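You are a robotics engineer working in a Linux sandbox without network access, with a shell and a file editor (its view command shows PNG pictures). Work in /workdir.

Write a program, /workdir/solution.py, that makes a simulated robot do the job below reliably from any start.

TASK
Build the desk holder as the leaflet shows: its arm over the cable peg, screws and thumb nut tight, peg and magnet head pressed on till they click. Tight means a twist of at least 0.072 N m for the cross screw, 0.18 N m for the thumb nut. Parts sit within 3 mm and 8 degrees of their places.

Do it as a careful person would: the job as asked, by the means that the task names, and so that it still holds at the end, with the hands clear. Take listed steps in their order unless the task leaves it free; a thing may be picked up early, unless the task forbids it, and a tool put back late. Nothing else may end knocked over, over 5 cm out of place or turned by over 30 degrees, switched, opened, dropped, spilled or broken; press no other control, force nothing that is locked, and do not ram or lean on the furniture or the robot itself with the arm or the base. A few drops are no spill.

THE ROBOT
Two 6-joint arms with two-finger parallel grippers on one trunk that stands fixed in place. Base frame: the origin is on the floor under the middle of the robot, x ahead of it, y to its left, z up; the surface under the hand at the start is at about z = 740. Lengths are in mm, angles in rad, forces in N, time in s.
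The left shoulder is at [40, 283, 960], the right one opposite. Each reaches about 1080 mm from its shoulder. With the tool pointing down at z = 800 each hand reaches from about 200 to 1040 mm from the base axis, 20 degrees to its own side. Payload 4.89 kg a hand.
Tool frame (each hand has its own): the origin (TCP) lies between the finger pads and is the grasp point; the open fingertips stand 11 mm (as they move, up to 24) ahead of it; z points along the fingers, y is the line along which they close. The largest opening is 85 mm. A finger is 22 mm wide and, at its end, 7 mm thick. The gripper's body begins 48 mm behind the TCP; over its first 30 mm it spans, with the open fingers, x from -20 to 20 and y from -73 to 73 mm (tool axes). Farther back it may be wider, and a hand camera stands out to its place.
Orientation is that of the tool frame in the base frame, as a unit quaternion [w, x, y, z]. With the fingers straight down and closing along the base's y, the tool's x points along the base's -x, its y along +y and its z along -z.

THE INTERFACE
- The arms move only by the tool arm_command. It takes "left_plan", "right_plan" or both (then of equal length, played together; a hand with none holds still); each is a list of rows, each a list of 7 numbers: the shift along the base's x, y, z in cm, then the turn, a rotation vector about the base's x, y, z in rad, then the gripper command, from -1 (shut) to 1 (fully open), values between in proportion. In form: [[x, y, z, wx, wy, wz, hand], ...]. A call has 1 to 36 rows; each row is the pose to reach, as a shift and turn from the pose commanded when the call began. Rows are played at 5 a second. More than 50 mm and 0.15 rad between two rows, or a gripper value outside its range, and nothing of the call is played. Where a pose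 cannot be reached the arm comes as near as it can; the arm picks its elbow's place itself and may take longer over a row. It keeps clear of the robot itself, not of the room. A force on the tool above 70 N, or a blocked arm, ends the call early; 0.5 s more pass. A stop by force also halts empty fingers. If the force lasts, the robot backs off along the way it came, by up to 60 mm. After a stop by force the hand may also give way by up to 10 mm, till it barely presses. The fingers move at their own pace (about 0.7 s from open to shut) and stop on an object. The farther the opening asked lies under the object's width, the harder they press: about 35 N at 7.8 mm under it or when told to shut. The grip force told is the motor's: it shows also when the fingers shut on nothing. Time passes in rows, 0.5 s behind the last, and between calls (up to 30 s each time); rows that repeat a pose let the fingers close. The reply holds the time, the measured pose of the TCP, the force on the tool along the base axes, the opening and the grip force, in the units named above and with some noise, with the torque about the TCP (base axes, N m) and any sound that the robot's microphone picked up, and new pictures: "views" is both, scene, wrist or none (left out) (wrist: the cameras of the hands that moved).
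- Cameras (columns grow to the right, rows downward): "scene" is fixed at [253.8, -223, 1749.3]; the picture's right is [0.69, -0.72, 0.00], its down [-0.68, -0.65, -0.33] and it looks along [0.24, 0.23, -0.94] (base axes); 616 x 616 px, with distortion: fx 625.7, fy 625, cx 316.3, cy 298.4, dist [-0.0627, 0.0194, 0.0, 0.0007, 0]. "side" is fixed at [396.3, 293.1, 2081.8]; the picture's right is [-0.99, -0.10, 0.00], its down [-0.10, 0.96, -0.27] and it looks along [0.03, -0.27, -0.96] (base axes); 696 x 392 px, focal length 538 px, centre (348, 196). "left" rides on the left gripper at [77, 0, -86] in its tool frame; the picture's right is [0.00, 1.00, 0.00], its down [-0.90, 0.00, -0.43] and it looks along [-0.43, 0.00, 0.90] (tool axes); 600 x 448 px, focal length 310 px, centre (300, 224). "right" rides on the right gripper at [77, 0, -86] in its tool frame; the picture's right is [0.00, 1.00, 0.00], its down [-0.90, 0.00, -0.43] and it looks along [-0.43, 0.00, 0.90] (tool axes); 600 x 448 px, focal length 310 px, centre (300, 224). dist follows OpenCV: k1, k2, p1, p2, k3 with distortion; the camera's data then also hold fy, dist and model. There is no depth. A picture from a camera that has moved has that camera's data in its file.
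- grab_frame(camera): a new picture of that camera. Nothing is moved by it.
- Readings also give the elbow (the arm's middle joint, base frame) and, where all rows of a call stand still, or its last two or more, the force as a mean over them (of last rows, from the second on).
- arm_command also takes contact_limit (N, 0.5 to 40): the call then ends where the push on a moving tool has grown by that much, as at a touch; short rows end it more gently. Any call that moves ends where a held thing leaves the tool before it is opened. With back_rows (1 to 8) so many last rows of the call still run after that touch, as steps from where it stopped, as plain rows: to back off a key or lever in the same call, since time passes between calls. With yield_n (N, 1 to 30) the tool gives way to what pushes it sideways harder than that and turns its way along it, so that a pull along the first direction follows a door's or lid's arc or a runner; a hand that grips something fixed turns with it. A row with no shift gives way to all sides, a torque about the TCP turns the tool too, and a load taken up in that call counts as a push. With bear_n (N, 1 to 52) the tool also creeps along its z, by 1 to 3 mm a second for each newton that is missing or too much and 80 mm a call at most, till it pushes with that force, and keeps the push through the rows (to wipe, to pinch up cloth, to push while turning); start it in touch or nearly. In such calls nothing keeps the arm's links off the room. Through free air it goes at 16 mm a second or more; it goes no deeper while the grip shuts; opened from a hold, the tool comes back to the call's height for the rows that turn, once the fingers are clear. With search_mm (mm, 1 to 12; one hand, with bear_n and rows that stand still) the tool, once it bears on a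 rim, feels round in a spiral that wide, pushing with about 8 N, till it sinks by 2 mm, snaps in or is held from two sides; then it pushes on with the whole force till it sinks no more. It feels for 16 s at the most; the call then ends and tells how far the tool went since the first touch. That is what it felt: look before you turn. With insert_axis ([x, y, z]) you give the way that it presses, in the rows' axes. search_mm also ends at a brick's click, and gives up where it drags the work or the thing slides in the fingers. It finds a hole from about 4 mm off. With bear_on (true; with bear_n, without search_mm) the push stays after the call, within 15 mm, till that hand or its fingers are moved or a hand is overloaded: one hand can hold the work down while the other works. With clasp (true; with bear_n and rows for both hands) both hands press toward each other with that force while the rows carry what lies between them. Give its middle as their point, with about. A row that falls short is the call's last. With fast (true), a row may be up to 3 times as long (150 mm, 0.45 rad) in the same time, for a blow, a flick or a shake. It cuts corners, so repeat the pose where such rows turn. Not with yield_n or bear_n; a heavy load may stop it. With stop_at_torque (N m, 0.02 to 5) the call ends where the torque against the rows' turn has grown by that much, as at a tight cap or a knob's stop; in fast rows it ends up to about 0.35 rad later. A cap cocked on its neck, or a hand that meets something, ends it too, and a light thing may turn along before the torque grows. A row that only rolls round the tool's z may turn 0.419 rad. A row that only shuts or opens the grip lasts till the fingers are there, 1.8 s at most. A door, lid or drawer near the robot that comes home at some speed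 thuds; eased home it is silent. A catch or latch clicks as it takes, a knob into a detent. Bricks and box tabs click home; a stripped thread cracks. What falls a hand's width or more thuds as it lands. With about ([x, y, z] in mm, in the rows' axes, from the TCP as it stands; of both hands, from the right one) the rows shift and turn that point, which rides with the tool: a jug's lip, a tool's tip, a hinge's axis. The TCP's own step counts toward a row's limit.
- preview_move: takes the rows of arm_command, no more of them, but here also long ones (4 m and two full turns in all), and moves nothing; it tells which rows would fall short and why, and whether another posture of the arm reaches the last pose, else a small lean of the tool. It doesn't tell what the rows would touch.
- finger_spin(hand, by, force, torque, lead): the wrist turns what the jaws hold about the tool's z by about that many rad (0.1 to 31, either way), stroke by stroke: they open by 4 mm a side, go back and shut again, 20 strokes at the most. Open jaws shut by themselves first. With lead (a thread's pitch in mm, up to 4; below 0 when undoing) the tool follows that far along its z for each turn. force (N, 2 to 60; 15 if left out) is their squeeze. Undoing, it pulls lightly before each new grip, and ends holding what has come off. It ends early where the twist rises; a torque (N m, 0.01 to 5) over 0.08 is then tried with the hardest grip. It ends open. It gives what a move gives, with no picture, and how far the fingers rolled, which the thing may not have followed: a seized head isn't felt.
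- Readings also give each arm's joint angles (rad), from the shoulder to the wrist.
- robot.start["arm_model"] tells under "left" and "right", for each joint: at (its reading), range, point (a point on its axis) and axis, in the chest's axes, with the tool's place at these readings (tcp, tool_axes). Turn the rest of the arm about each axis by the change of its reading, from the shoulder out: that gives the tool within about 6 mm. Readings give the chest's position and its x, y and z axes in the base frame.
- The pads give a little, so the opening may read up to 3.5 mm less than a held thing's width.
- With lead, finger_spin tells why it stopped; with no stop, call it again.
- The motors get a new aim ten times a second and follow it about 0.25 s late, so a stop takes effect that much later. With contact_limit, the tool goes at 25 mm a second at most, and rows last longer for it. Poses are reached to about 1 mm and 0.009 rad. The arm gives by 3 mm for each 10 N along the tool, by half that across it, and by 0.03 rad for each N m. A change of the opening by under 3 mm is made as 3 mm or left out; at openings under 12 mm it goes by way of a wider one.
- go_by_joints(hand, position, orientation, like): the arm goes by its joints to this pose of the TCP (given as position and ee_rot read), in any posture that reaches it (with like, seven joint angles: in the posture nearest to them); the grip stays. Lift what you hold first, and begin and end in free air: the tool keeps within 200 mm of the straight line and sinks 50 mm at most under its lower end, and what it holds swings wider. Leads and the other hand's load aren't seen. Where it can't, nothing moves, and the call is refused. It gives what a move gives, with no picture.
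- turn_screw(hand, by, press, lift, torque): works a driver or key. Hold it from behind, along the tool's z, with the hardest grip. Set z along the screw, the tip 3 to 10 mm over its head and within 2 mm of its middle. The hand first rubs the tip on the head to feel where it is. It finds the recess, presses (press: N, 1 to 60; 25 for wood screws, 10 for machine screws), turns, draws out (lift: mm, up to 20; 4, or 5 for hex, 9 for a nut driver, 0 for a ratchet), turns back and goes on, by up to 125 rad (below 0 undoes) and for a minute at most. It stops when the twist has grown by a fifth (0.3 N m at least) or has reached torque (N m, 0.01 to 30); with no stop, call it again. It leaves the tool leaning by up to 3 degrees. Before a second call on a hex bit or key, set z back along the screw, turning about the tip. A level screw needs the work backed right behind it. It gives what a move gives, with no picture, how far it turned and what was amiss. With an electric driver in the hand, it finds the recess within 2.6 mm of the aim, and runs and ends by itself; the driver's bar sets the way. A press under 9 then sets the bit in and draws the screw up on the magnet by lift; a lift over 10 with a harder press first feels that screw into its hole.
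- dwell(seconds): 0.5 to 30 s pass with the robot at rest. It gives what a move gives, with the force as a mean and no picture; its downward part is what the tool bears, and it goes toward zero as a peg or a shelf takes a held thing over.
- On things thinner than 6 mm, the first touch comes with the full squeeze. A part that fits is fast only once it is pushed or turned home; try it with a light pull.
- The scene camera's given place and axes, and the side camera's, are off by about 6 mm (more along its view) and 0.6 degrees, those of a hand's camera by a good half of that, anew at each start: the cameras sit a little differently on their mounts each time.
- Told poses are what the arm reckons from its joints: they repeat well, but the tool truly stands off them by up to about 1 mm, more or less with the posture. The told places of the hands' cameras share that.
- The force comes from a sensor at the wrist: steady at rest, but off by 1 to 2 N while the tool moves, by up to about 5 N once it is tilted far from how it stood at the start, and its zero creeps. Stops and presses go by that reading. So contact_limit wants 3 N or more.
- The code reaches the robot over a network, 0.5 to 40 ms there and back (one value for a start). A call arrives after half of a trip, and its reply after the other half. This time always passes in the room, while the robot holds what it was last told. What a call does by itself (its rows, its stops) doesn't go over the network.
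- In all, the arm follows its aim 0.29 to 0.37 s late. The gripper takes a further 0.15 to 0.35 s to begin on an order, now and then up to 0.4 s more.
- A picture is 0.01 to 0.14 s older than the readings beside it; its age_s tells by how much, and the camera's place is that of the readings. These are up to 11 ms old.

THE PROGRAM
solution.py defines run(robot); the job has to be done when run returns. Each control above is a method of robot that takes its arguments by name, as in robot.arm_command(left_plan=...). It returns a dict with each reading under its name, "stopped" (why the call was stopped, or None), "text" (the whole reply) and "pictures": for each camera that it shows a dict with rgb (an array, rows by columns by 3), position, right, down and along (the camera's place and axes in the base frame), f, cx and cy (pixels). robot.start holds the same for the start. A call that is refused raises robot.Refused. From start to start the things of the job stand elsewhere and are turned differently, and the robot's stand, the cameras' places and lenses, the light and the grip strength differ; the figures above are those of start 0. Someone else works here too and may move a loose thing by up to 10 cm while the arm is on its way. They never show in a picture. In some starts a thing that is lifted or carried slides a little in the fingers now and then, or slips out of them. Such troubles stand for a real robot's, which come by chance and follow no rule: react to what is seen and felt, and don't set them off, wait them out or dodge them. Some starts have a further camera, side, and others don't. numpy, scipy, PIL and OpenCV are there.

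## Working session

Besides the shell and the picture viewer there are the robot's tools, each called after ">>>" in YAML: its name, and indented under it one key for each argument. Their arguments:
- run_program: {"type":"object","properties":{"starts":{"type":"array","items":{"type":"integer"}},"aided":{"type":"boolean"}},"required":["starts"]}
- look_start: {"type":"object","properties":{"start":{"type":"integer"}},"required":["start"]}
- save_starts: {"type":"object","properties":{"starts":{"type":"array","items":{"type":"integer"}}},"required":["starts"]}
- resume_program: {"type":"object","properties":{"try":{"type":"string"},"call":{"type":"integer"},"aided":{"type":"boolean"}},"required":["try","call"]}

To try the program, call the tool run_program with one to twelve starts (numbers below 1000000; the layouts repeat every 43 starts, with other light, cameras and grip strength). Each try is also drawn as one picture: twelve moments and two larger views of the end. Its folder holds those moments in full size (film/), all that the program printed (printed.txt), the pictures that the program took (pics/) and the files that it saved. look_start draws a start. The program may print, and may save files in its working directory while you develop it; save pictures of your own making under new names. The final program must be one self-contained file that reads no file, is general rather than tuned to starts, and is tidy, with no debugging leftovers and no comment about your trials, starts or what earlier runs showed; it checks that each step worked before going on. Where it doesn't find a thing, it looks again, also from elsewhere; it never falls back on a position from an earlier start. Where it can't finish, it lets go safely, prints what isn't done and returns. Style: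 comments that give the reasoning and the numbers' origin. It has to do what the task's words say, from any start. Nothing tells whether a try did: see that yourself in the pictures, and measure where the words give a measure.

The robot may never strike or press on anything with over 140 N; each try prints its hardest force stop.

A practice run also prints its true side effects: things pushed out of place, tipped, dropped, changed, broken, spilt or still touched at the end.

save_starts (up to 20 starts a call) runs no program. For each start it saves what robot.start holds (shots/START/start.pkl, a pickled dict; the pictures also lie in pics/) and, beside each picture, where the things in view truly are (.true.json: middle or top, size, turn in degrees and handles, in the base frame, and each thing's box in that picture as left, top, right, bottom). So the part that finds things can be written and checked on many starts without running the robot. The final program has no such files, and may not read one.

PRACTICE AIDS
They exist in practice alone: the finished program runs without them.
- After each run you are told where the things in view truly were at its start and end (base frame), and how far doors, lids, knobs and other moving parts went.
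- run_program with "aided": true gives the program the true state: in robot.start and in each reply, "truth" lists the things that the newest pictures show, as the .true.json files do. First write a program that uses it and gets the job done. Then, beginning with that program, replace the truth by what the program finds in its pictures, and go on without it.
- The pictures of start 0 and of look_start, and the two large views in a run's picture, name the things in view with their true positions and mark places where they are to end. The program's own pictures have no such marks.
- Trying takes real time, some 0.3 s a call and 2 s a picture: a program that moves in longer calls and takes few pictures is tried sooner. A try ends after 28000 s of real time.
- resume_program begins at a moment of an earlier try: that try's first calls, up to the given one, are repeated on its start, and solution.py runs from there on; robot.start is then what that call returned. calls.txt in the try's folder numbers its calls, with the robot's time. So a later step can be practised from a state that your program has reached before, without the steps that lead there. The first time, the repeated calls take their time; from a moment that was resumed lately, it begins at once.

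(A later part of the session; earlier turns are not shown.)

View /workdir/v/o.png

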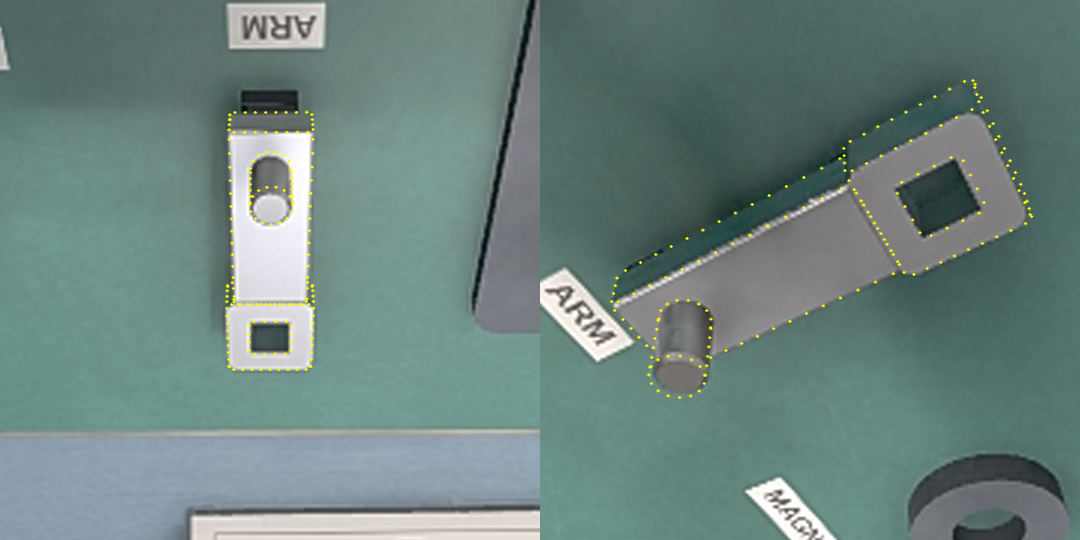

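```bash
cd /workdir && wc -l src/*.py && cat src/a_geometry.py src/b_things.py
```

```text
  209 src/a_geometry.py
  134 src/b_things.py
  401 src/c_vision.py
  184 src/d_hand.py
  417 src/e_bench.py
  426 src/f_job.py
 1771 total
"""Builds the desk holder with the two arms, guided by the hand cameras and by touch.

Lengths are in mm.  Unless said otherwise, poses (4 x 4 matrices) are in the pallet's frame: origin in the
middle of the mat, x away from the robot, y to its left, z up.  The sizes of the parts, the pallet and the
gripper are those of the task's text or were measured in hand-camera pictures.
"""
import copy
import heapq
import itertools
from dataclasses import dataclass, field, replace
from functools import lru_cache

import cv2
import numpy as np
from scipy.optimize import least_squares
from scipy.spatial.transform import Rotation

X, Y, Z = np.eye(3)
inv = np.linalg.inv
norm = np.linalg.norm


class GiveUp(Exception):
    """The job cannot be finished."""


class Retry(Exception):
    """This attempt at a step failed; the step starts over with a new look."""


# ---------------------------------------------------------------- geometry

def shift(x, y=None, z=None):
    """The pose of a shift by a vector or by three numbers."""
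    pose = np.eye(4)
    pose[:3, 3] = x if y is None else (x, y, z)
    return pose


def screw_motion(six):
    """The pose of a shift (first three numbers) and a rotation vector (last three)."""
    pose = shift(six[:3])
    pose[:3, :3] = cv2.Rodrigues(np.array(six[3:], float))[0]
    return pose


def turn(axis, degrees):
    return screw_motion(np.r_[0, 0, 0, np.radians(degrees) * np.asarray(axis)])


def turned_about(point, six):
    """Like screw_motion, with the rotation about the given point."""
    return shift(point) @ screw_motion(six) @ shift(-point)


def rotation_vector(pose):
    return Rotation.from_matrix(pose[:3, :3]).as_rotvec()


def apply(pose, points):
    return np.asarray(points, float) @ pose[:3, :3].T + pose[:3, 3]


def unit(vectors):
    return vectors / np.maximum(norm(vectors, axis=-1, keepdims=True), 1e-9)


def degrees_between(a, b):
    return np.degrees(np.arccos(np.clip(a @ b, -1, 1)))


def swing(a, b):
    """The shortest turn that takes the direction a to b."""
    return turn(unit(np.cross(a, b)), degrees_between(a, b))


def raised(pose, height):
    return shift(0, 0, height) @ pose


def wrap(angle):
    return (angle + np.pi) % (2 * np.pi) - np.pi


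def grid(xs, ys, zs):
    return np.stack(np.meshgrid(xs, ys, zs, indexing="ij"), -1).reshape(-1, 3).astype(float)


def circle(radius, z, x=0.0, y=0.0):
    """Edge samples of a level circle.  An edge sample is a point and the piece of edge that it stands for."""
    count = int(np.clip(3 * radius, 12, 48))
    angles = np.arange(count) * 2 * np.pi / count
    out = np.c_[np.cos(angles), np.sin(angles), np.zeros(count)]
    return np.c_[radius * out + (x, y, z), np.cross(Z, out) * 2 * np.pi * radius / count]


def line(a, b):
    count = int(np.clip(norm(b - a) / 2.5, 2, 14))
    step = (b - a) / count
    return np.c_[a + np.outer(np.arange(count) + 0.5, step), np.tile(step, (count, 1))]


def rectangle(half_x, half_y, z, x=0.0):
    corners = np.array([(x + half_x * a, half_y * b, z) for a, b in ((1, 1), (-1, 1), (-1, -1), (1, -1))])
    return np.vstack([line(corners[i - 1], corners[i]) for i in range(4)])


def moved_samples(pose, samples):
    return np.c_[apply(pose, samples[:, :3]), samples[:, 3:] @ pose[:3, :3].T]


class Solid:
    """A box, or a cylinder along its own z."""

    def __init__(self, is_round, middle, half):
        self.is_round, self.pose, self.half = is_round, shift(middle), np.array(half, float)
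        a, b, c = self.half
        if is_round:
            self.rims = np.vstack([circle(a, -c), circle(a, c)])
        else:
            posts = [line(corner - c * Z, corner + c * Z) for corner in grid((-a, a), (-b, b), [0])]
            self.rims = np.vstack([rectangle(a, b, -c), rectangle(a, b, c)] + posts)

    def at(self, pose):
        moved = copy.copy(self)
        moved.pose = pose @ self.pose
        return moved

    def local(self, points):
        return (points - self.pose[:3, 3]) @ self.pose[:3, :3]

    def entry(self, starts, ends, grow=0.0):
        """The share of the way from starts to ends at which each line enters the solid; inf if it misses."""
        start = self.local(np.atleast_2d(starts))
        way = self.local(ends) - start + 1e-9
        half = self.half + grow
        low, high = (-half - start) / way, (half - start) / way
        first, last = np.minimum(low, high).max(1), np.maximum(low, high).min(1)
        if self.is_round:
            a = (way[:, :2] ** 2).sum(1)
            b = (way[:, :2] * start[:, :2]).sum(1) / a
            square = b * b - ((start[:, :2] ** 2).sum(1) - half[0] ** 2) / a
            root = np.sqrt(np.maximum(square, 0))
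            first, last = np.maximum(first, -b - root), np.minimum(last, -b + root)
        return np.where((first < last) & (last > 0), first, np.inf)

    def edges(self, eye):
        """Edge samples, with a cylinder's two outlines as seen from the eye."""
        samples = [self.rims]
        radius, _, height = self.half
        x, y, _ = self.local(eye)
        if self.is_round and np.hypot(x, y) > radius:
            for side in (-1, 1):
                angle = np.arctan2(y, x) + side * np.arccos(radius / np.hypot(x, y))
                point = radius * np.array([np.cos(angle), np.sin(angle), 0])
                samples.append(line(point - height * Z, point + height * Z))
        return moved_samples(self.pose, np.vstack(samples))

    def skin(self, spacing):
        """Points all over the surface."""
        cube = grid(*[np.linspace(-1, 1, int(2 * h / spacing) + 2) for h in self.half])
        cube = cube[np.abs(cube).max(1) == 1]
        if self.is_round:
            cube[:, :2] = unit(cube[:, :2]) * np.abs(cube[:, :2]).max(1, keepdims=True)
        return apply(self.pose, cube * self.half)


def box(xs, ys, zs):
    ends = np.array([xs, ys, zs], float)
    return Solid(False, ends.mean(1), np.abs(ends[:, 1] - ends[:, 0]) / 2)


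def rod(radius, z0, z1, x=0.0, y=0.0, rims=True):
    """An upright cylinder; without rims it is a stretch of a smooth body."""
    solid = Solid(True, (x, y, (z0 + z1) / 2), (radius, radius, (z1 - z0) / 2))
    if not rims:
        solid.rims = solid.rims[:0]
    return solid


def distances(solids, points, far=30.0):
    """Each point's distance from the nearest solid, counted up to far; below zero inside one."""
    poses, halves, is_round = (np.array(column) for column in zip(*((s.pose, s.half, s.is_round) for s in solids)))

    def table(chosen, spots):
        local = poses[chosen, :3, :3].transpose(0, 2, 1) @ (spots.T - poses[chosen, :3, 3:])
        x, y, z = (np.abs(local) - halves[chosen, :, None]).transpose(1, 0, 2)
        radial = np.sqrt(local[:, 0] ** 2 + local[:, 1] ** 2) - halves[chosen, :1]
        x, y = np.where(is_round[chosen, None], radial, x), np.where(is_round[chosen, None], -np.inf, y)
        outside = np.sqrt(sum(np.maximum(beyond, 0) ** 2 for beyond in (x, y, z)))
        return outside + np.minimum(np.maximum(np.maximum(x, y), z), 0)

    middle = points.mean(0, keepdims=True)
    near = table(slice(None), middle)[:, 0] < norm(points - middle, axis=1).max() + far
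    return table(near, points).min(0, initial=far)


def hidden(solids, points, eye, grow=0.0):
    """Which points lie behind a solid as seen from the eye."""
    behind = np.zeros(len(points), bool)
    rays = unit(points - eye)
    for solid in solids:
        middle = solid.pose[:3, 3] - eye
        near = middle @ middle - (rays @ middle) ** 2 < ((solid.half + grow) ** 2).sum()
        if near.any():
            behind[near] |= solid.entry(eye, points[near], grow) < 1
    return behind


# ---------------------------------------------------------------- the parts, the bench and the gripper

class Shape:
    """A kind of part.  Its frame has the origin at its foot, on the axis along which it is put in, and z up."""

    def __init__(self, solids, marks=(), colour="light", symmetry=0, rests=(), grips=(), showy=None, balance=None,
                 slop=0.0):
        self.solids = solids
        self.marks = np.vstack([np.zeros((0, 6)), *marks])    # edges on its faces, such as holes
        self.colour = colour
        self.symmetry = symmetry        # it looks the same after so many degrees about z; 0: after any turn
        self.spins = [turn(Z, angle) for angle in range(0, 360, symmetry or 15)]
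        self.rests = rests              # the ways it can lie, apart from a turn about the vertical
        self.grips = grips
        self.slop = slop                # how far its true outline may lie from that of the solids
        low, high = np.percentile(np.vstack([s.skin(50) for s in solids]), (0, 100), axis=0)
        self.middle, self.size = (low + high) / 2, high - low
        self.showy = self.middle if showy is None else showy    # where its colour shows most
        self.balance = self.middle if balance is None else balance
        self.skin = np.vstack([s.skin(np.clip(self.size.max() / 8, 3, 7)) for s in solids])

    def at(self, pose):
        return [solid.at(pose) for solid in self.solids]

    def edges(self, pose, eye):
        """The edge samples that the part itself doesn't hide."""
        eye = apply(inv(pose), eye)
        samples = np.vstack([self.marks] + [solid.edges(eye) for solid in self.solids])
        samples = samples[~hidden(self.solids, samples[:, :3], eye, -0.15)]
        return apply(pose, samples[:, :3]), samples[:, 3:] @ pose[:3, :3].T


@dataclass
class Grip:
    """A place where a part can be gripped."""
    point: tuple        # between the pads, in the part's frame
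    width: float
    past: float         # how far the fingertips reach past the point
    cost: float = 0.0   # 0 for the best place
    flat: bool = False  # the jaws must close along the part's y; otherwise along any diameter


def tilts(*degrees):
    return [turn(Y, angle) for angle in degrees]


# Small round parts also come to rest leaning on the pallet's edge, at any angle.
ANY_TILT = tilts(*range(0, 181, 18))
ON_SIDES = [turn(X, 90), turn(X, -90)]

PEG = Shape([rod(4, 0, 7), rod(10, 7, 11), rod(6.3, 11, 15), rod(10, 15, 22), rod(8, 22, 24, rims=False)],
            [circle(8, 24)], "orange", rests=ANY_TILT,
            grips=[Grip((0, 0, 15), 20, 7), Grip((0, 0, 18), 20, 1.5, 6), Grip((0, 0, 13.5), 20, 1.2, 12)])
COLUMN = Shape([box((-12, 12), (-38, 38), (0, 5)), rod(9, 5, 105), box((-5.5, 5.5), (-5.5, 5.5), (105, 114)),
                rod(3, 114, 126)],
               [circle(2.8, z, 0, y) for y in (-29, 29) for z in (0, 5)], symmetry=180,
               rests=tilts(0, 92) + [turn(X, 106)], showy=(0, 0, 10), balance=(0, 0, 45),
               grips=[Grip((0, 0, 92), 18, 16), Grip((0, 0, 70), 18, 8, 4), Grip((0, 0, 45), 18, 8, 8)])
SCREW = Shape([rod(2.2, 0, 9.7), rod(4.45, 9.7, 13.2), rod(3.8, 13.2, 14, rims=False)], [circle(3.8, 14), circle(2.8, 14)],
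              rests=tilts(0, 75, 180), grips=[Grip((0, 0, 12), 9.2, 3), Grip((0, 0, 12), 9.2, 1.5, 10)])
# The driver's handle is a rounded square of 31 by 34; it is gripped on its flats.
DRIVER = Shape([rod(1.5, 0, 4)] + [rod(radius, z0, z1, rims=False) for radius, z0, z1 in
                                   ((3, 4, 104), (12.7, 104, 130), (14.3, 130, 143), (16, 143, 198), (11, 198, 204))],
               [circle(12.7, 108), circle(12.7, 127.5), circle(16, 187.5)], "orange", 180, tilts(85),
               [Grip((0, 0, 172), 30.5, 20, 0, True), Grip((0, 0, 150), 30.5, 12, 5, True)],
               showy=(0, 0, 195), balance=(0, 0, 140), slop=1.5)
COVER = Shape([box((-43.5, 43.5), (-17.5, 17.5), (0, 14))], [circle(9.5, 14), rectangle(41.5, 15.5, 0)], "blue", 180,
              rests=[turn(X, angle) for angle in (0, 18, 90, 162, 180)] + tilts(90),
              grips=[Grip((x, 0, 9), 35, 2.5, abs(x) / 5, True) for x in (0, -14, 14, -24, 24, -33, 33)])
ARM = Shape([box((-12, 12), (-12, 12), (0, 10)), box((-63, -12), (-10, 10), (0, 10)), rod(5, 10, 26, -53)],
            [rectangle(6, 6, 0), rectangle(6, 6, 10)], symmetry=360, rests=tilts(0, 194) + ON_SIDES,
            grips=[Grip((0, 0, 5), 24, 4, 0, True), Grip((-30, 0, 5), 20, 4, 12, True)])
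WASHER = Shape([rod(11, 0, 4)], [circle(3.3, 0), circle(3.3, 4)], rests=tilts(0, 18, 36, 54, 72, 90),
               grips=[Grip((0, 0, 2), 22, 2.2), Grip((0, 0, 2), 22, 1.2, 8)])
NUT = Shape([rod(8, 0, 4), rod(13.7, 4, 14)], [circle(3, 0), circle(3, 14)], "dark", rests=ANY_TILT,
            grips=[Grip((0, 0, 9), 27, 6), Grip((0, 0, 9), 27, 3, 6), Grip((0, 0, 10), 27, 1.5, 16)])
HEAD = Shape([rod(9, 0, 9), rod(27.7, 9.3, 16.5), rod(26.5, 16.5, 17.5, rims=False)],
             [circle(5, 0), circle(4.3, 17.5), circle(15.8, 17.5)], "dark", rests=ANY_TILT,
             grips=[Grip((0, 0, 13), 55.5, 7), Grip((0, 0, 13), 55.5, 3.5, 6)])

# The base, in its own frame, and the places of the parts on it.
BASE = Shape([box((-48, 48), (-50, 50), (8, 9))],
             [circle(4.35, 9, -28), circle(2.5, 9, 25, -29), circle(2.5, 9, 25, 29)], "dark", 360)
BASE_IN_NEST = shift(40, 0, 0)

TABLE_Z = -12.0
PALLET = box((-160, 160), (-310, 310), (TABLE_Z, 0))
FLOORS = [PALLET, box((-200, 600), (-390, 1500), (-60, TABLE_Z))]
NEST = [box((-28, 108), (-70, 70), (0, 7.2)), box((-8.5, 88.5), (-50.5, 50.5), (7, 9)),     # with the base in it
        box((50, 80), (-41, 41), (9, 12))]                                                  # and the pocket's rim
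RESTS = [rod(12.5, 0, 7, -100, -60), rod(20.5, 0, 9, 70, -230),                  # two empty rings
            rod(7, 0, 8, -40, -130), box((40, 110), (-138, -122), (0, 8)),          # rests of washer and arm
            rod(4.5, 0, 22, -20, 120), rod(4.5, 0, 22, -20, 170),                   # the screws' tubes
            rod(16, 0, 70, 19.5, 255)]                                              # the driver's holder
FIXTURES = NEST + RESTS
ROOM = [box((60, 340), (365, 570), (TABLE_Z, 125)),                                 # rack of boxes
        box((265, 600), (-340, 1500), (730, 1100))]                                 # shelf

# The white labels on the mat: x and y of the middle and the width along y.
LABELS = np.array([(-124.8, -59.1, 55.5), (-66.2, -217.1, 55.5), (-63.3, -128.05, 39), (19.65, -128.25, 22.7),
                   (24.55, -226.85, 67), (-128.65, 158.15, 60.5), (-43.8, 143.45, 38.8), (41.05, 148.2, 38.8)])
LABEL_HEIGHT, LABEL_Z = 10.5, 0.3
PRINT = [box((x - 5.3, x + 5.3), (y - w / 2, y + w / 2), (-1, 0)) for x, y, w in LABELS]
PRINT.append(box((129, 147), (141, 255), (-1, 0)))
RIM = ([box((side * 158, side * 160), (-310, 310), (TABLE_Z, 0)) for side in (-1, 1)]      # the pallet's pale edge
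       + [box((-160, 160), (side * 308, side * 310), (TABLE_Z, 0)) for side in (-1, 1)])

# The leaflet, from the middle of its lower edge: a card that leans back.
LEAFLET = box((0, 15), (-215, 215), (0, 300)).at(turn(Y, 27))


def finger_reach(opening):
    """How far the fingertips stand ahead of the TCP: they swing on links of 57 mm."""
    return np.sqrt(57.15 ** 2 - (opening / 2 - 5.2) ** 2) - 32.3


def gripper(opening):
    """The gripper in the tool frame: its solids, each with the gap that it should keep from other things."""
    half, tip = opening / 2, finger_reach(opening)
    pieces = [(box((-20, 20), (-60 - 0.3 * half, 60 + 0.3 * half), (-103, -48)), 3), (rod(39, -320, -103), 6),
              (box((30, 101), (-17, 17), (-128, -82)), 6), (box((-57, -30), (-20, 20), (-120, -82)), 6)]
    for side in (-1, 1):
        pieces.append((box((-11, 11), (side * half, side * (half + 7.5)), (tip - 38, tip)), 0.7))
        pieces.append((box((-19, 19), (side * (half - 2), side * (half + 32)), (-48, tip - 37)), 2))
    return pieces


@lru_cache
def gripper_skin(opening):
    """Points all over the gripper, and the gap that each should keep."""
    skins = [(solid.skin(3 + 1.6 * gap), gap) for solid, gap in gripper(opening)]
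    return np.vstack([skin for skin, _ in skins]), np.concatenate([np.full(len(skin), gap) for skin, gap in skins])
```

```bash
cd /workdir && cat src/c_vision.py
```

```text
# ---------------------------------------------------------------- pictures

# Typical log(R/G) and log(B/G) of the materials.
HUES = {"mat": (-0.40, -0.04), "table": (-0.20, 0.14), "grey": (-0.05, 0.04), "blue": (-0.31, 0.45),
        "orange": (0.60, -0.22)}


class View:
    """A picture of a hand camera, with the means to compare it with the shapes."""

    def __init__(self, picture, camera, opening):
        self.camera, self.opening = camera, opening
        self.rgb = picture["rgb"].astype(np.float32)
        self.told = shift(picture["position"])
        axes = np.array([picture["right"], picture["down"], picture["along"]]).T
        self.told[:3, :3] = Rotation.from_matrix(axes).as_matrix()
        self.focal = picture["f"]
        self.centre = np.array([picture["cx"], picture["cy"]]) - 0.5    # told from a pixel's corner
        soft = np.log(cv2.GaussianBlur(self.rgb, (0, 0), 1.2) + 4)
        self.light, self.hue = soft[..., 1], soft[..., ::2] - soft[..., 1:2]
        # The root evens out the grain between dark and bright places.
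        root = cv2.GaussianBlur(np.sqrt(self.rgb + 8), (0, 0), 0.7)
        self.slope_x, self.slope_y = (cv2.Scharr(root, -1, a, 1 - a) for a in (1, 0))
        self.grain = max(2.5 * np.median(norm(np.dstack([self.slope_x, self.slope_y]), axis=2)), 3.0)
        self._edge_maps, self._colour_maps = None, {}
        self.place()

    def place(self):
        """Works out where the picture was taken, by the camera's present calibration."""
        self.pose = inv(self.camera.pallet) @ self.told @ self.camera.error
        self.eye = self.pose[:3, 3]
        self.tool = inv(self.camera.pallet) @ self.told @ inv(self.camera.told_mount)
        self.hand = [solid.at(self.tool) for solid, _ in gripper(self.opening)[4:]]

    def project(self, points):
        seen = (np.asarray(points, float) - self.eye) @ self.pose[:3, :3]
        return self.centre + self.focal * seen[..., :2] / np.maximum(seen[..., 2:], 1)

    def shows(self, points, solids=(), grow=0.0):
        pixels = self.project(points)
        inside = (pixels > 3).all(1) & (pixels < np.array(self.light.shape[::-1]) - 4).all(1)
        return inside & ~hidden(self.hand, points, self.eye, 0.8) & ~hidden(solids, points, self.eye, grow)

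    @staticmethod
    def sample(image, pixels):
        """The image's values at a two-dimensional array of pixels."""
        return cv2.remap(image, pixels.astype(np.float32), None, cv2.INTER_LINEAR)

    def from_above(self, image, xs, ys, z):
        return self.sample(image, self.project(grid(xs, ys, [z]).reshape(len(xs), len(ys), 3)))

    def colour_map(self, colour):
        """For each pixel the chance that it has this colour.  The mat serves as the grey card."""
        maps = self._colour_maps
        if not maps:
            hue = self.hue - self.camera.cast
            odds = {name: np.exp(-np.minimum(norm(hue - np.float32(typical), axis=2) / 0.03, 60))
                    for name, typical in HUES.items()}
            total = sum(odds.values())
            maps.update({name: value / total for name, value in odds.items()})
            on_mat = maps["mat"] > 0.5
            light = self.light - np.median(self.light[on_mat] if on_mat.any() else self.light)
            maps["light"] = maps["grey"] * np.clip(1 + 3 * light, 0, 1)
            maps["dark"] = np.maximum(maps["grey"] * np.clip(0.7 - 3 * light, 0, 1), np.clip(-3 - 5 * light, 0, 1))
        return maps[colour]

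    def without(self, solids, marks):
        """A copy in which the edges of known things are blanked, so that a stray part stands out."""
        known = np.zeros(self.light.shape, np.uint8)
        for samples, busy in [(marks, False)] + [(s.edges(self.eye), s.is_round or s in PRINT) for s in solids]:
            ends = np.int32(np.rint(self.project(samples[:, None, :3] + samples[:, None, 3:] * [[-0.5], [0.5]])))
            cv2.polylines(known, ends, False, 1)
            if busy and len(ends):      # print and the gleam on round things have edges all over
                cv2.fillConvexPoly(known, cv2.convexHull(ends.reshape(-1, 2)), 1)
        plain = 1 - cv2.dilate(known, np.ones((5, 5)))[..., None]
        rest = copy.copy(self)
        rest.slope_x, rest.slope_y, rest._edge_maps = self.slope_x * plain, self.slope_y * plain, None
        return rest

    def edge_strength(self, slope_x, slope_y, normal_x, normal_y):
        """Contrast across an edge with this normal, in units of the grain; nothing if it runs another way."""
        across = ((slope_x * normal_x + slope_y * normal_y) ** 2).sum(-1)
        along = ((slope_x * normal_y - slope_y * normal_x) ** 2).sum(-1)
        return np.sqrt(np.maximum(across - 3 * along, 0)) / self.grain

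    @property
    def edge_maps(self):
        """For each of eight directions, how near each pixel is to an edge of that direction (0 to 1)."""
        if self._edge_maps is None:
            maps = []
            for angle in np.arange(8) * np.pi / 8:
                x, y = float(np.cos(angle)), float(np.sin(angle))
                strength = self.edge_strength(self.slope_x, self.slope_y, x, y)
                beside = [np.roll(strength, (round(side * y), round(side * x)), (0, 1)) for side in (-1, 1)]
                ridge = ((strength >= np.maximum(*beside)) * saturate(strength)).astype(np.float32)
                maps.append(np.max([ridge, 0.8 * cv2.dilate(ridge, np.ones((3, 3))),
                                    0.4 * cv2.dilate(ridge, np.ones((5, 5)))], axis=0))
            self._edge_maps = np.array(maps)
        return self._edge_maps

    def outline(self, shape, pose, solids=()):
        """The shape's visible edge samples: points, pixels, normals and lengths in the picture."""
        points, pieces = shape.edges(pose, self.eye)
        shown = self.shows(points, solids, -0.5)
        points, pieces = points[shown], pieces[shown]
        pixels = self.project(points)
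        runs = self.project(points + pieces / 2) - self.project(points - pieces / 2)
        return points, pixels, unit(runs)[:, ::-1] * (1, -1), norm(runs, axis=1)

    def nearest_edges(self, pixels, normals, reach):
        """For each sample the offset, along its normal, of the best edge within reach, and its quality."""
        offsets = np.arange(-np.ceil(reach) - 1, np.ceil(reach) + 1.1, 0.5)
        spots = pixels[:, None] + offsets[:, None] * normals[:, None]
        strength = self.edge_strength(self.sample(self.slope_x, spots), self.sample(self.slope_y, spots),
                                      normals[:, None, :1], normals[:, None, 1:])
        before, here, after = strength[:, :-4], strength[:, 2:-2], strength[:, 4:]
        is_peak = (here >= strength[:, 1:-3]) & (here >= strength[:, 3:-1])
        merit = is_peak * saturate(here) * here ** 0.25 * np.exp(-(offsets[2:-2] / reach) ** 2)
        best = np.arange(len(pixels)), merit.argmax(1)
        fine = 0.5 * (after - before)[best] / np.maximum((2 * here - before - after)[best], 1e-6)
        return offsets[2:-2][best[1]] + np.clip(fine, -0.5, 0.5), is_peak[best] * saturate(here[best])


def saturate(strength):
    return strength ** 2 / (1 + strength ** 2)


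class Camera:
    """A hand camera's calibration: its error on the mount, and the pallet's pose as this arm reckons it.

    The told place is off by several mm, far more than the parts' play.  The labels on the mat, seen with the
    hand turned different ways, tell that error from the pallet's pose.
    """

    def __init__(self):
        self.pallet = self.first_guess = shift(0, 0, 740 - TABLE_Z)
        self.error = self.told_mount = np.eye(4)
        self.cast = np.zeros(2, np.float32)
        self.unknowns = np.zeros(12)
        self.mounts, self.casts, self.sightings = [], [], []

    def take(self, picture, tool_in_base, opening):
        view = View(picture, self, opening)
        self.mounts.append(inv(tool_in_base) @ view.told)
        self.told_mount = np.mean(self.mounts, axis=0)
        view.place()
        return view

    def find_pallet(self, view):
        """Matches the green of the mat, with its holes, in a view from high up.  Tells whether it is there."""
        xs, ys = (view.eye[k] + np.arange(-700, 700, 2.5) for k in (0, 1))
        green = -view.hue.sum(2)
        seen = view.shows(grid(xs, ys, [0]), view.hand, 3).reshape(len(xs), len(ys))
        plan = view.from_above(green, xs, ys, 0)
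        plan = (np.clip((plan - np.percentile(plan[seen], (30, 93)).mean()) * 8, -1, 1) * seen).astype(np.float32)
        span = np.arange(-400, 401, 2.5)
        points = grid(span, span, [0])
        off_mat = distances([PALLET], points)
        pattern = np.select([distances(PRINT, points) <= 0, distances(NEST, points) <= 0, off_mat <= 0,
                             off_mat < 30], [-6, -2, 1, -1])
        pattern = pattern.reshape(len(span), -1).astype(np.float32)
        matches = []
        for yaw in range(-30, 31):
            spin = cv2.getRotationMatrix2D((len(span) // 2, len(span) // 2), yaw, 1)
            match = cv2.matchTemplate(plan, cv2.warpAffine(pattern, spin, pattern.shape), cv2.TM_CCORR)
            _, value, _, (column, row) = cv2.minMaxLoc(match)
            matches.append((value / np.abs(pattern).sum(), xs[row] + 400, ys[column] + 400, yaw))
        value, x, y, yaw = max(matches)
        if value > 0.35:
            self.pallet = self.first_guess = self.pallet @ shift(x, y, 0) @ turn(Z, yaw)
        return value > 0.35

    def learn(self, view):
        """Adds the labels in this view to the calibration; returns their number."""
        view.place()
        found = [(label, point) for label in LABELS if (point := self.find_label(view, label)) is not None]
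        for label, point in found:
            ray = apply(inv(view.pose), point)
            self.sightings.append((inv(view.told), (label[0], label[1], LABEL_Z, 1), ray[:2] / ray[2]))
        spots = grid(range(-140, 141, 20), range(-290, 291, 20), [0])
        spots = spots[view.shows(spots, FIXTURES + PRINT, 4)]
        if len(spots) > 100:
            self.casts.append(np.median(view.sample(view.hue, view.project(spots)[None])[0], axis=0) - HUES["mat"])
            self.cast = np.median(self.casts, axis=0).astype(np.float32)
        if found:
            self.adjust(view.focal)
        view.place()
        return len(found)

    @staticmethod
    def find_label(view, label):
        """Where the label's middle seems to lie on the mat, or None if it isn't seen whole."""
        x, y, width = label
        if not view.shows(grid((x - 9, x + 9), (y - width / 2 - 3, y + width / 2 + 3), [0])).all():
            return None
        step = 0.25
        xs, ys = x + np.arange(-20, 20, step), y + np.arange(-width / 2 - 15, width / 2 + 15, step)
        red = view.from_above(view.rgb[..., 0], xs, ys, LABEL_Z)
        mat, paper = np.percentile(red, (45, 97))
        mask = cv2.morphologyEx(np.uint8(red > (mat + paper) / 2), cv2.MORPH_CLOSE, np.ones((11, 11)))
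        for contour in cv2.findContours(mask, cv2.RETR_EXTERNAL, cv2.CHAIN_APPROX_NONE)[0]:
            hull = cv2.convexHull(contour)
            short, long = sorted(np.array(cv2.minAreaRect(hull)[1]) * step)
            moments = cv2.moments(hull)
            if abs(short - LABEL_HEIGHT) < 1.5 and abs(long - width) < 2 and moments["m00"] * step ** 2 > 0.9 * short * long:
                return (xs[0] + step * moments["m01"] / moments["m00"], ys[0] + step * moments["m10"] / moments["m00"],
                        LABEL_Z)
        return None

    def adjust(self, focal):
        to_camera, points, rays = (np.array(column) for column in zip(*self.sightings))
        # What is known beforehand: the mount to some mm, the bench's height to a mm, and that it is level.
        spread = np.array([4, 4, 4, 0.007, 0.007, 0.007, 20, 20, 1, 0.002, 0.002, 0.05])

        def misfit(unknowns):
            in_base = points @ (self.first_guess @ screw_motion(unknowns[6:])).T
            seen = np.einsum("nij,nj->ni", to_camera, in_base) @ inv(screw_motion(unknowns[:6])).T
            pixels = focal * (seen[:, :2] / seen[:, 2:3] - rays).ravel() / 0.25
            return np.r_[pixels / (1 + (pixels / 2) ** 2) ** 0.25, unknowns / spread]

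        self.unknowns = least_squares(misfit, self.unknowns, x_scale=spread).x
        self.error = screw_motion(self.unknowns[:6])
        self.pallet = self.first_guess @ screw_motion(self.unknowns[6:])


# ---------------------------------------------------------------- finding things in pictures

@dataclass
class Fit:
    pose: np.ndarray
    share: float        # of the visible outline that lies on edges in the pictures
    merit: float        # for comparing fits in the same pictures
    length: float       # of the visible outline, in pixels

    def rank(self):
        return self.merit


FREE = (10, 10, 10, 0.3, 0.3, 0.3)


def fit(shape, guess, views, solids=(), spread=FREE, reach=4.0, frame=None):
    """Moves the shape from the guess till its outline lies on the edges in the views; the solids may hide it.

    spread says how far the guess may be off along and about the axes of the frame (the pallet's axes at the
    shape's middle if left out), reach how far in pixels.
    """
    middle = apply(guess, shape.middle)
    frame = shift(middle) if frame is None else frame
    near = [solid for solid in solids
            if any(solid.entry(view.eye, middle[None], norm(shape.size) / 2)[0] < 1 for view in views)]
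    basis = np.kron(np.eye(2), frame[:3, :3]) * spread
    change = np.zeros(6)
    for width in np.r_[np.geomspace(reach, 1.5, 6), 1.5, 1.5]:
        motion = basis @ change
        pose = turned_about(frame[:3, 3], motion) @ guess
        normal_matrix, pull = np.eye(6), -change
        matched = total = 0.0
        for view in views:
            points, pixels, normals, lengths = view.outline(shape, pose, near)
            if not len(points):
                continue
            blur = max(1, shape.slop * view.focal / norm(middle - view.eye))
            offsets, quality = view.nearest_edges(pixels, normals, width * blur)
            slopes = np.stack([((view.project(points + 0.1 * axis) - pixels) * normals).sum(1) / 0.1
                               for axis in np.eye(3)], 1)
            jacobian = np.c_[slopes, np.cross(points - frame[:3, 3] - motion[:3], slopes)] @ basis
            weights = quality * np.minimum(lengths, 6) / (blur ** 2 + (2.5 * offsets / width) ** 2) / 3
            normal_matrix = normal_matrix + jacobian.T @ (jacobian * weights[:, None])
            pull = pull + jacobian.T @ (weights * offsets)
            matched += (lengths * quality * np.exp(-(offsets / blur / 1.2) ** 2)).sum()
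            total += lengths.sum()
        change = change + np.linalg.solve(normal_matrix, pull)
    # A quarter of any outline meets some edge by chance.
    return Fit(pose, matched / (total + 10), matched - 0.25 * total, total)


def ground_height(solids, points):
    """The height of whatever a part could lie on at these places."""
    above = np.c_[points[:, :2], np.full(len(points), 30.0)]
    fall = np.min([solid.entry(above, above - 50 * Z) for solid in solids], axis=0)
    return np.maximum(30 - 50 * np.maximum(fall, 0), TABLE_Z)


def colour_spots(shape, views, things, count=4):
    """The likeliest places for a part: patches of its colour that the known things don't account for."""
    step = 3
    xs, ys = np.arange(-200, 330, step), np.arange(-390, 480, step)
    points = grid(xs, ys, [0])
    points[:, 2] = ground_height(FLOORS + NEST, points) + (4 if shape.colour == "light" else 10)
    known = things + RESTS + (NEST + PRINT + RIM if shape.colour in ("light", "dark") else [])
    votes, seen = np.zeros(len(points)), np.zeros(len(points))
    for view in views:
        shown = view.shows(points)
        shown[shown] = ~hidden(known, view.eye + (points[shown] - view.eye) * 1.2, view.eye, 1.5)
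        pixels = view.project(points).reshape(len(xs), -1, 2)
        votes += shown * view.sample(view.colour_map(shape.colour), pixels).ravel()
        seen += shown
    plan = (votes / (seen + 0.5)).reshape(len(xs), -1)
    plan[:, ys < -335] *= 0.35      # the grey floor shows through the bench's clear edge strip
    blur = max(np.median(shape.size) / 2.5, 3) / step
    plan = cv2.GaussianBlur(plan, (0, 0), blur) - 0.8 * cv2.GaussianBlur(plan, (0, 0), 3 * blur)
    spots = []
    while len(spots) < count and plan.max() > 0.01:
        spots.append(points[plan.argmax()])
        plan[(norm(points - spots[-1], axis=1) < np.median(shape.size) / 2 + 12).reshape(plan.shape)] = 0
    return spots


def search(shape, spot, views, solids):
    """Tries all the ways the part can lie about this spot; returns the most promising poses."""
    radius = norm(shape.size) / 2
    span = np.linspace(-24, 24, 21) if radius > 41 else np.linspace(-12, 12, 15)
    around = spot + grid(np.linspace(-radius, radius, 9), np.linspace(-radius, radius, 9), [0])
    heights = ground_height(solids, around)
    offsets = grid(span, span, [z for z in (TABLE_Z, 0, 9, 14) if (np.abs(heights - z) < 2.5).any()] or [0])
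    guesses = []
    for rest in shape.rests:
        period = shape.symmetry if abs(rest[2, 2]) > 0.999 else 360
        tried = []
        for yaw in np.arange(0, max(period, 1), 400 / radius if radius > 41 else 20):
            pose = turn(Z, yaw) @ rest
            pose = shift(*(spot - apply(pose, shape.showy))[:2], -apply(pose, shape.skin)[:, 2].min()) @ pose
            merits = sum(template_merits(view, shape, pose, offsets) for view in views)
            tried.append((merits.max(), shift(offsets[merits.argmax()]) @ pose))
        guesses += sorted(tried, key=lambda guess: -guess[0])[:2]
    return [pose for _, pose in sorted(guesses, key=lambda guess: -guess[0])[:12]]


def best_fit(shape, guesses, views, solids):
    """The best of these guesses that has the part's colour and neither floats nor sinks into anything."""
    fits = [fit(shape, guess, views, solids) for guess in guesses]
    for found in sorted(fits, key=lambda found: -found.merit):
        gap = distances(solids, apply(found.pose, shape.skin)).min()
        apart = distances(solids, apply(found.pose, [shape.middle]))[0] > 0
        if abs(gap) < 3 and apart and colour_share(shape, found.pose, views) > 0.15:
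            return levelled(shape, found, views, solids)
    return None


def levelled(shape, found, views, solids):
    """A part that seems to stand nearly upright is taken to stand flat on its support, if that fits as well."""
    if degrees_between(found.pose[:3, 2], Z) > 14:
        return found
    middle = apply(found.pose, shape.middle)
    flat = shift(middle) @ swing(found.pose[:3, 2], Z) @ shift(-middle) @ found.pose
    flat = raised(flat, 1.5 - distances(solids, apply(raised(flat, 1.5), shape.skin[shape.skin[:, 2] < 0.1])).min())
    flat = fit(shape, flat, views, solids, (3, 3, 0, 0, 0, 0.1))
    return flat if flat.share > 0.85 * found.share else found


def template_merits(view, shape, pose, offsets):
    """How well the shape's outline meets the view's edges, for each of these shifts of the pose."""
    _, pixels, normals, lengths = view.outline(shape, pose)
    middle = apply(pose, shape.middle)
    moved = pixels[:, None] + (view.project(middle + offsets) - view.project(middle))
    maps = view.edge_maps
    columns, rows = (np.clip(np.rint(moved[..., k]).astype(int), 0, maps.shape[2 - k] - 1) for k in (0, 1))
    directions = np.rint(np.arctan2(normals[:, 1], normals[:, 0]) * 8 / np.pi).astype(int) % 8
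    return lengths @ (maps[directions[:, None], rows, columns] - 0.3)


def colour_share(shape, pose, views):
    points = apply(pose, shape.middle + 0.8 * (shape.skin - shape.middle))
    return np.mean([view.sample(view.colour_map(shape.colour), view.project(points)[None]).mean() for view in views])


def find_tip(view, tip):
    """How far along the tool's x the driver's tip truly is from this point, or None if it doesn't show.

    The shaft mirrors what lies behind it, only darker, so the tip is where a dark stripe ends.
    """
    step, run = 0.25, 16
    offsets = np.arange(-14, 14, step)
    points = tip + grid(offsets, (-6.5, -5.5, -0.7, 0, 0.7, 5.5, 6.5), [0]) @ view.tool[:3, :3].T
    light = np.log(view.sample(view.rgb, view.project(points).reshape(len(offsets), -1, 2)).mean(2) + 4)
    beside = np.minimum(light[:, :2].mean(1), light[:, 5:].mean(1))
    stripe = 1 - np.exp(light[:, 2:5].mean(1) - beside)
    fall = np.correlate(stripe, np.r_[np.ones(run), -np.ones(run)] / run)
    return offsets[fall.argmax() + run] if fall.max() > 0.1 else None


def find_leaflet(views):
    """The leaflet as a solid, from its lower edge: the first wide white band behind the pallet.  Or None."""
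    xs, ys = np.arange(120, 340, 2.0), np.arange(-330, 365, 4.0)
    points = grid(xs, ys, [TABLE_Z])
    seen = np.array([view.shows(points).reshape(len(xs), -1) for view in views])
    light = np.array([view.from_above(view.colour_map("light"), xs, ys, TABLE_Z) for view in views])
    white = (light * seen).sum(0) / (seen.sum(0) + 0.1)
    white = cv2.morphologyEx(white, cv2.MORPH_OPEN, np.ones((4, 1)))
    rise = np.clip((white[3:] - white[:-3]) * seen.any(0)[:-3], 0, 1)
    best = (0,)
    for yaw, x in itertools.product(np.arange(-25, 25, 0.5), range(166, 300, 2)):
        rows = np.rint((x - np.tan(np.radians(yaw)) * ys - xs[0] - 3) / 2).astype(int)
        edge = rise[np.clip(rows, 0, len(rise) - 1), np.arange(len(ys))]
        cover = np.convolve(edge, np.ones(105) / 105, "same")       # 105 steps are its width
        y = ys[cover > cover.max() - 0.02].mean()
        best = max(best, (cover.max(), x - np.tan(np.radians(yaw)) * y, y, yaw))
    return LEAFLET.at(shift(best[1], best[2], TABLE_Z) @ turn(Z, best[3])) if best[0] > 0.3 else None
```

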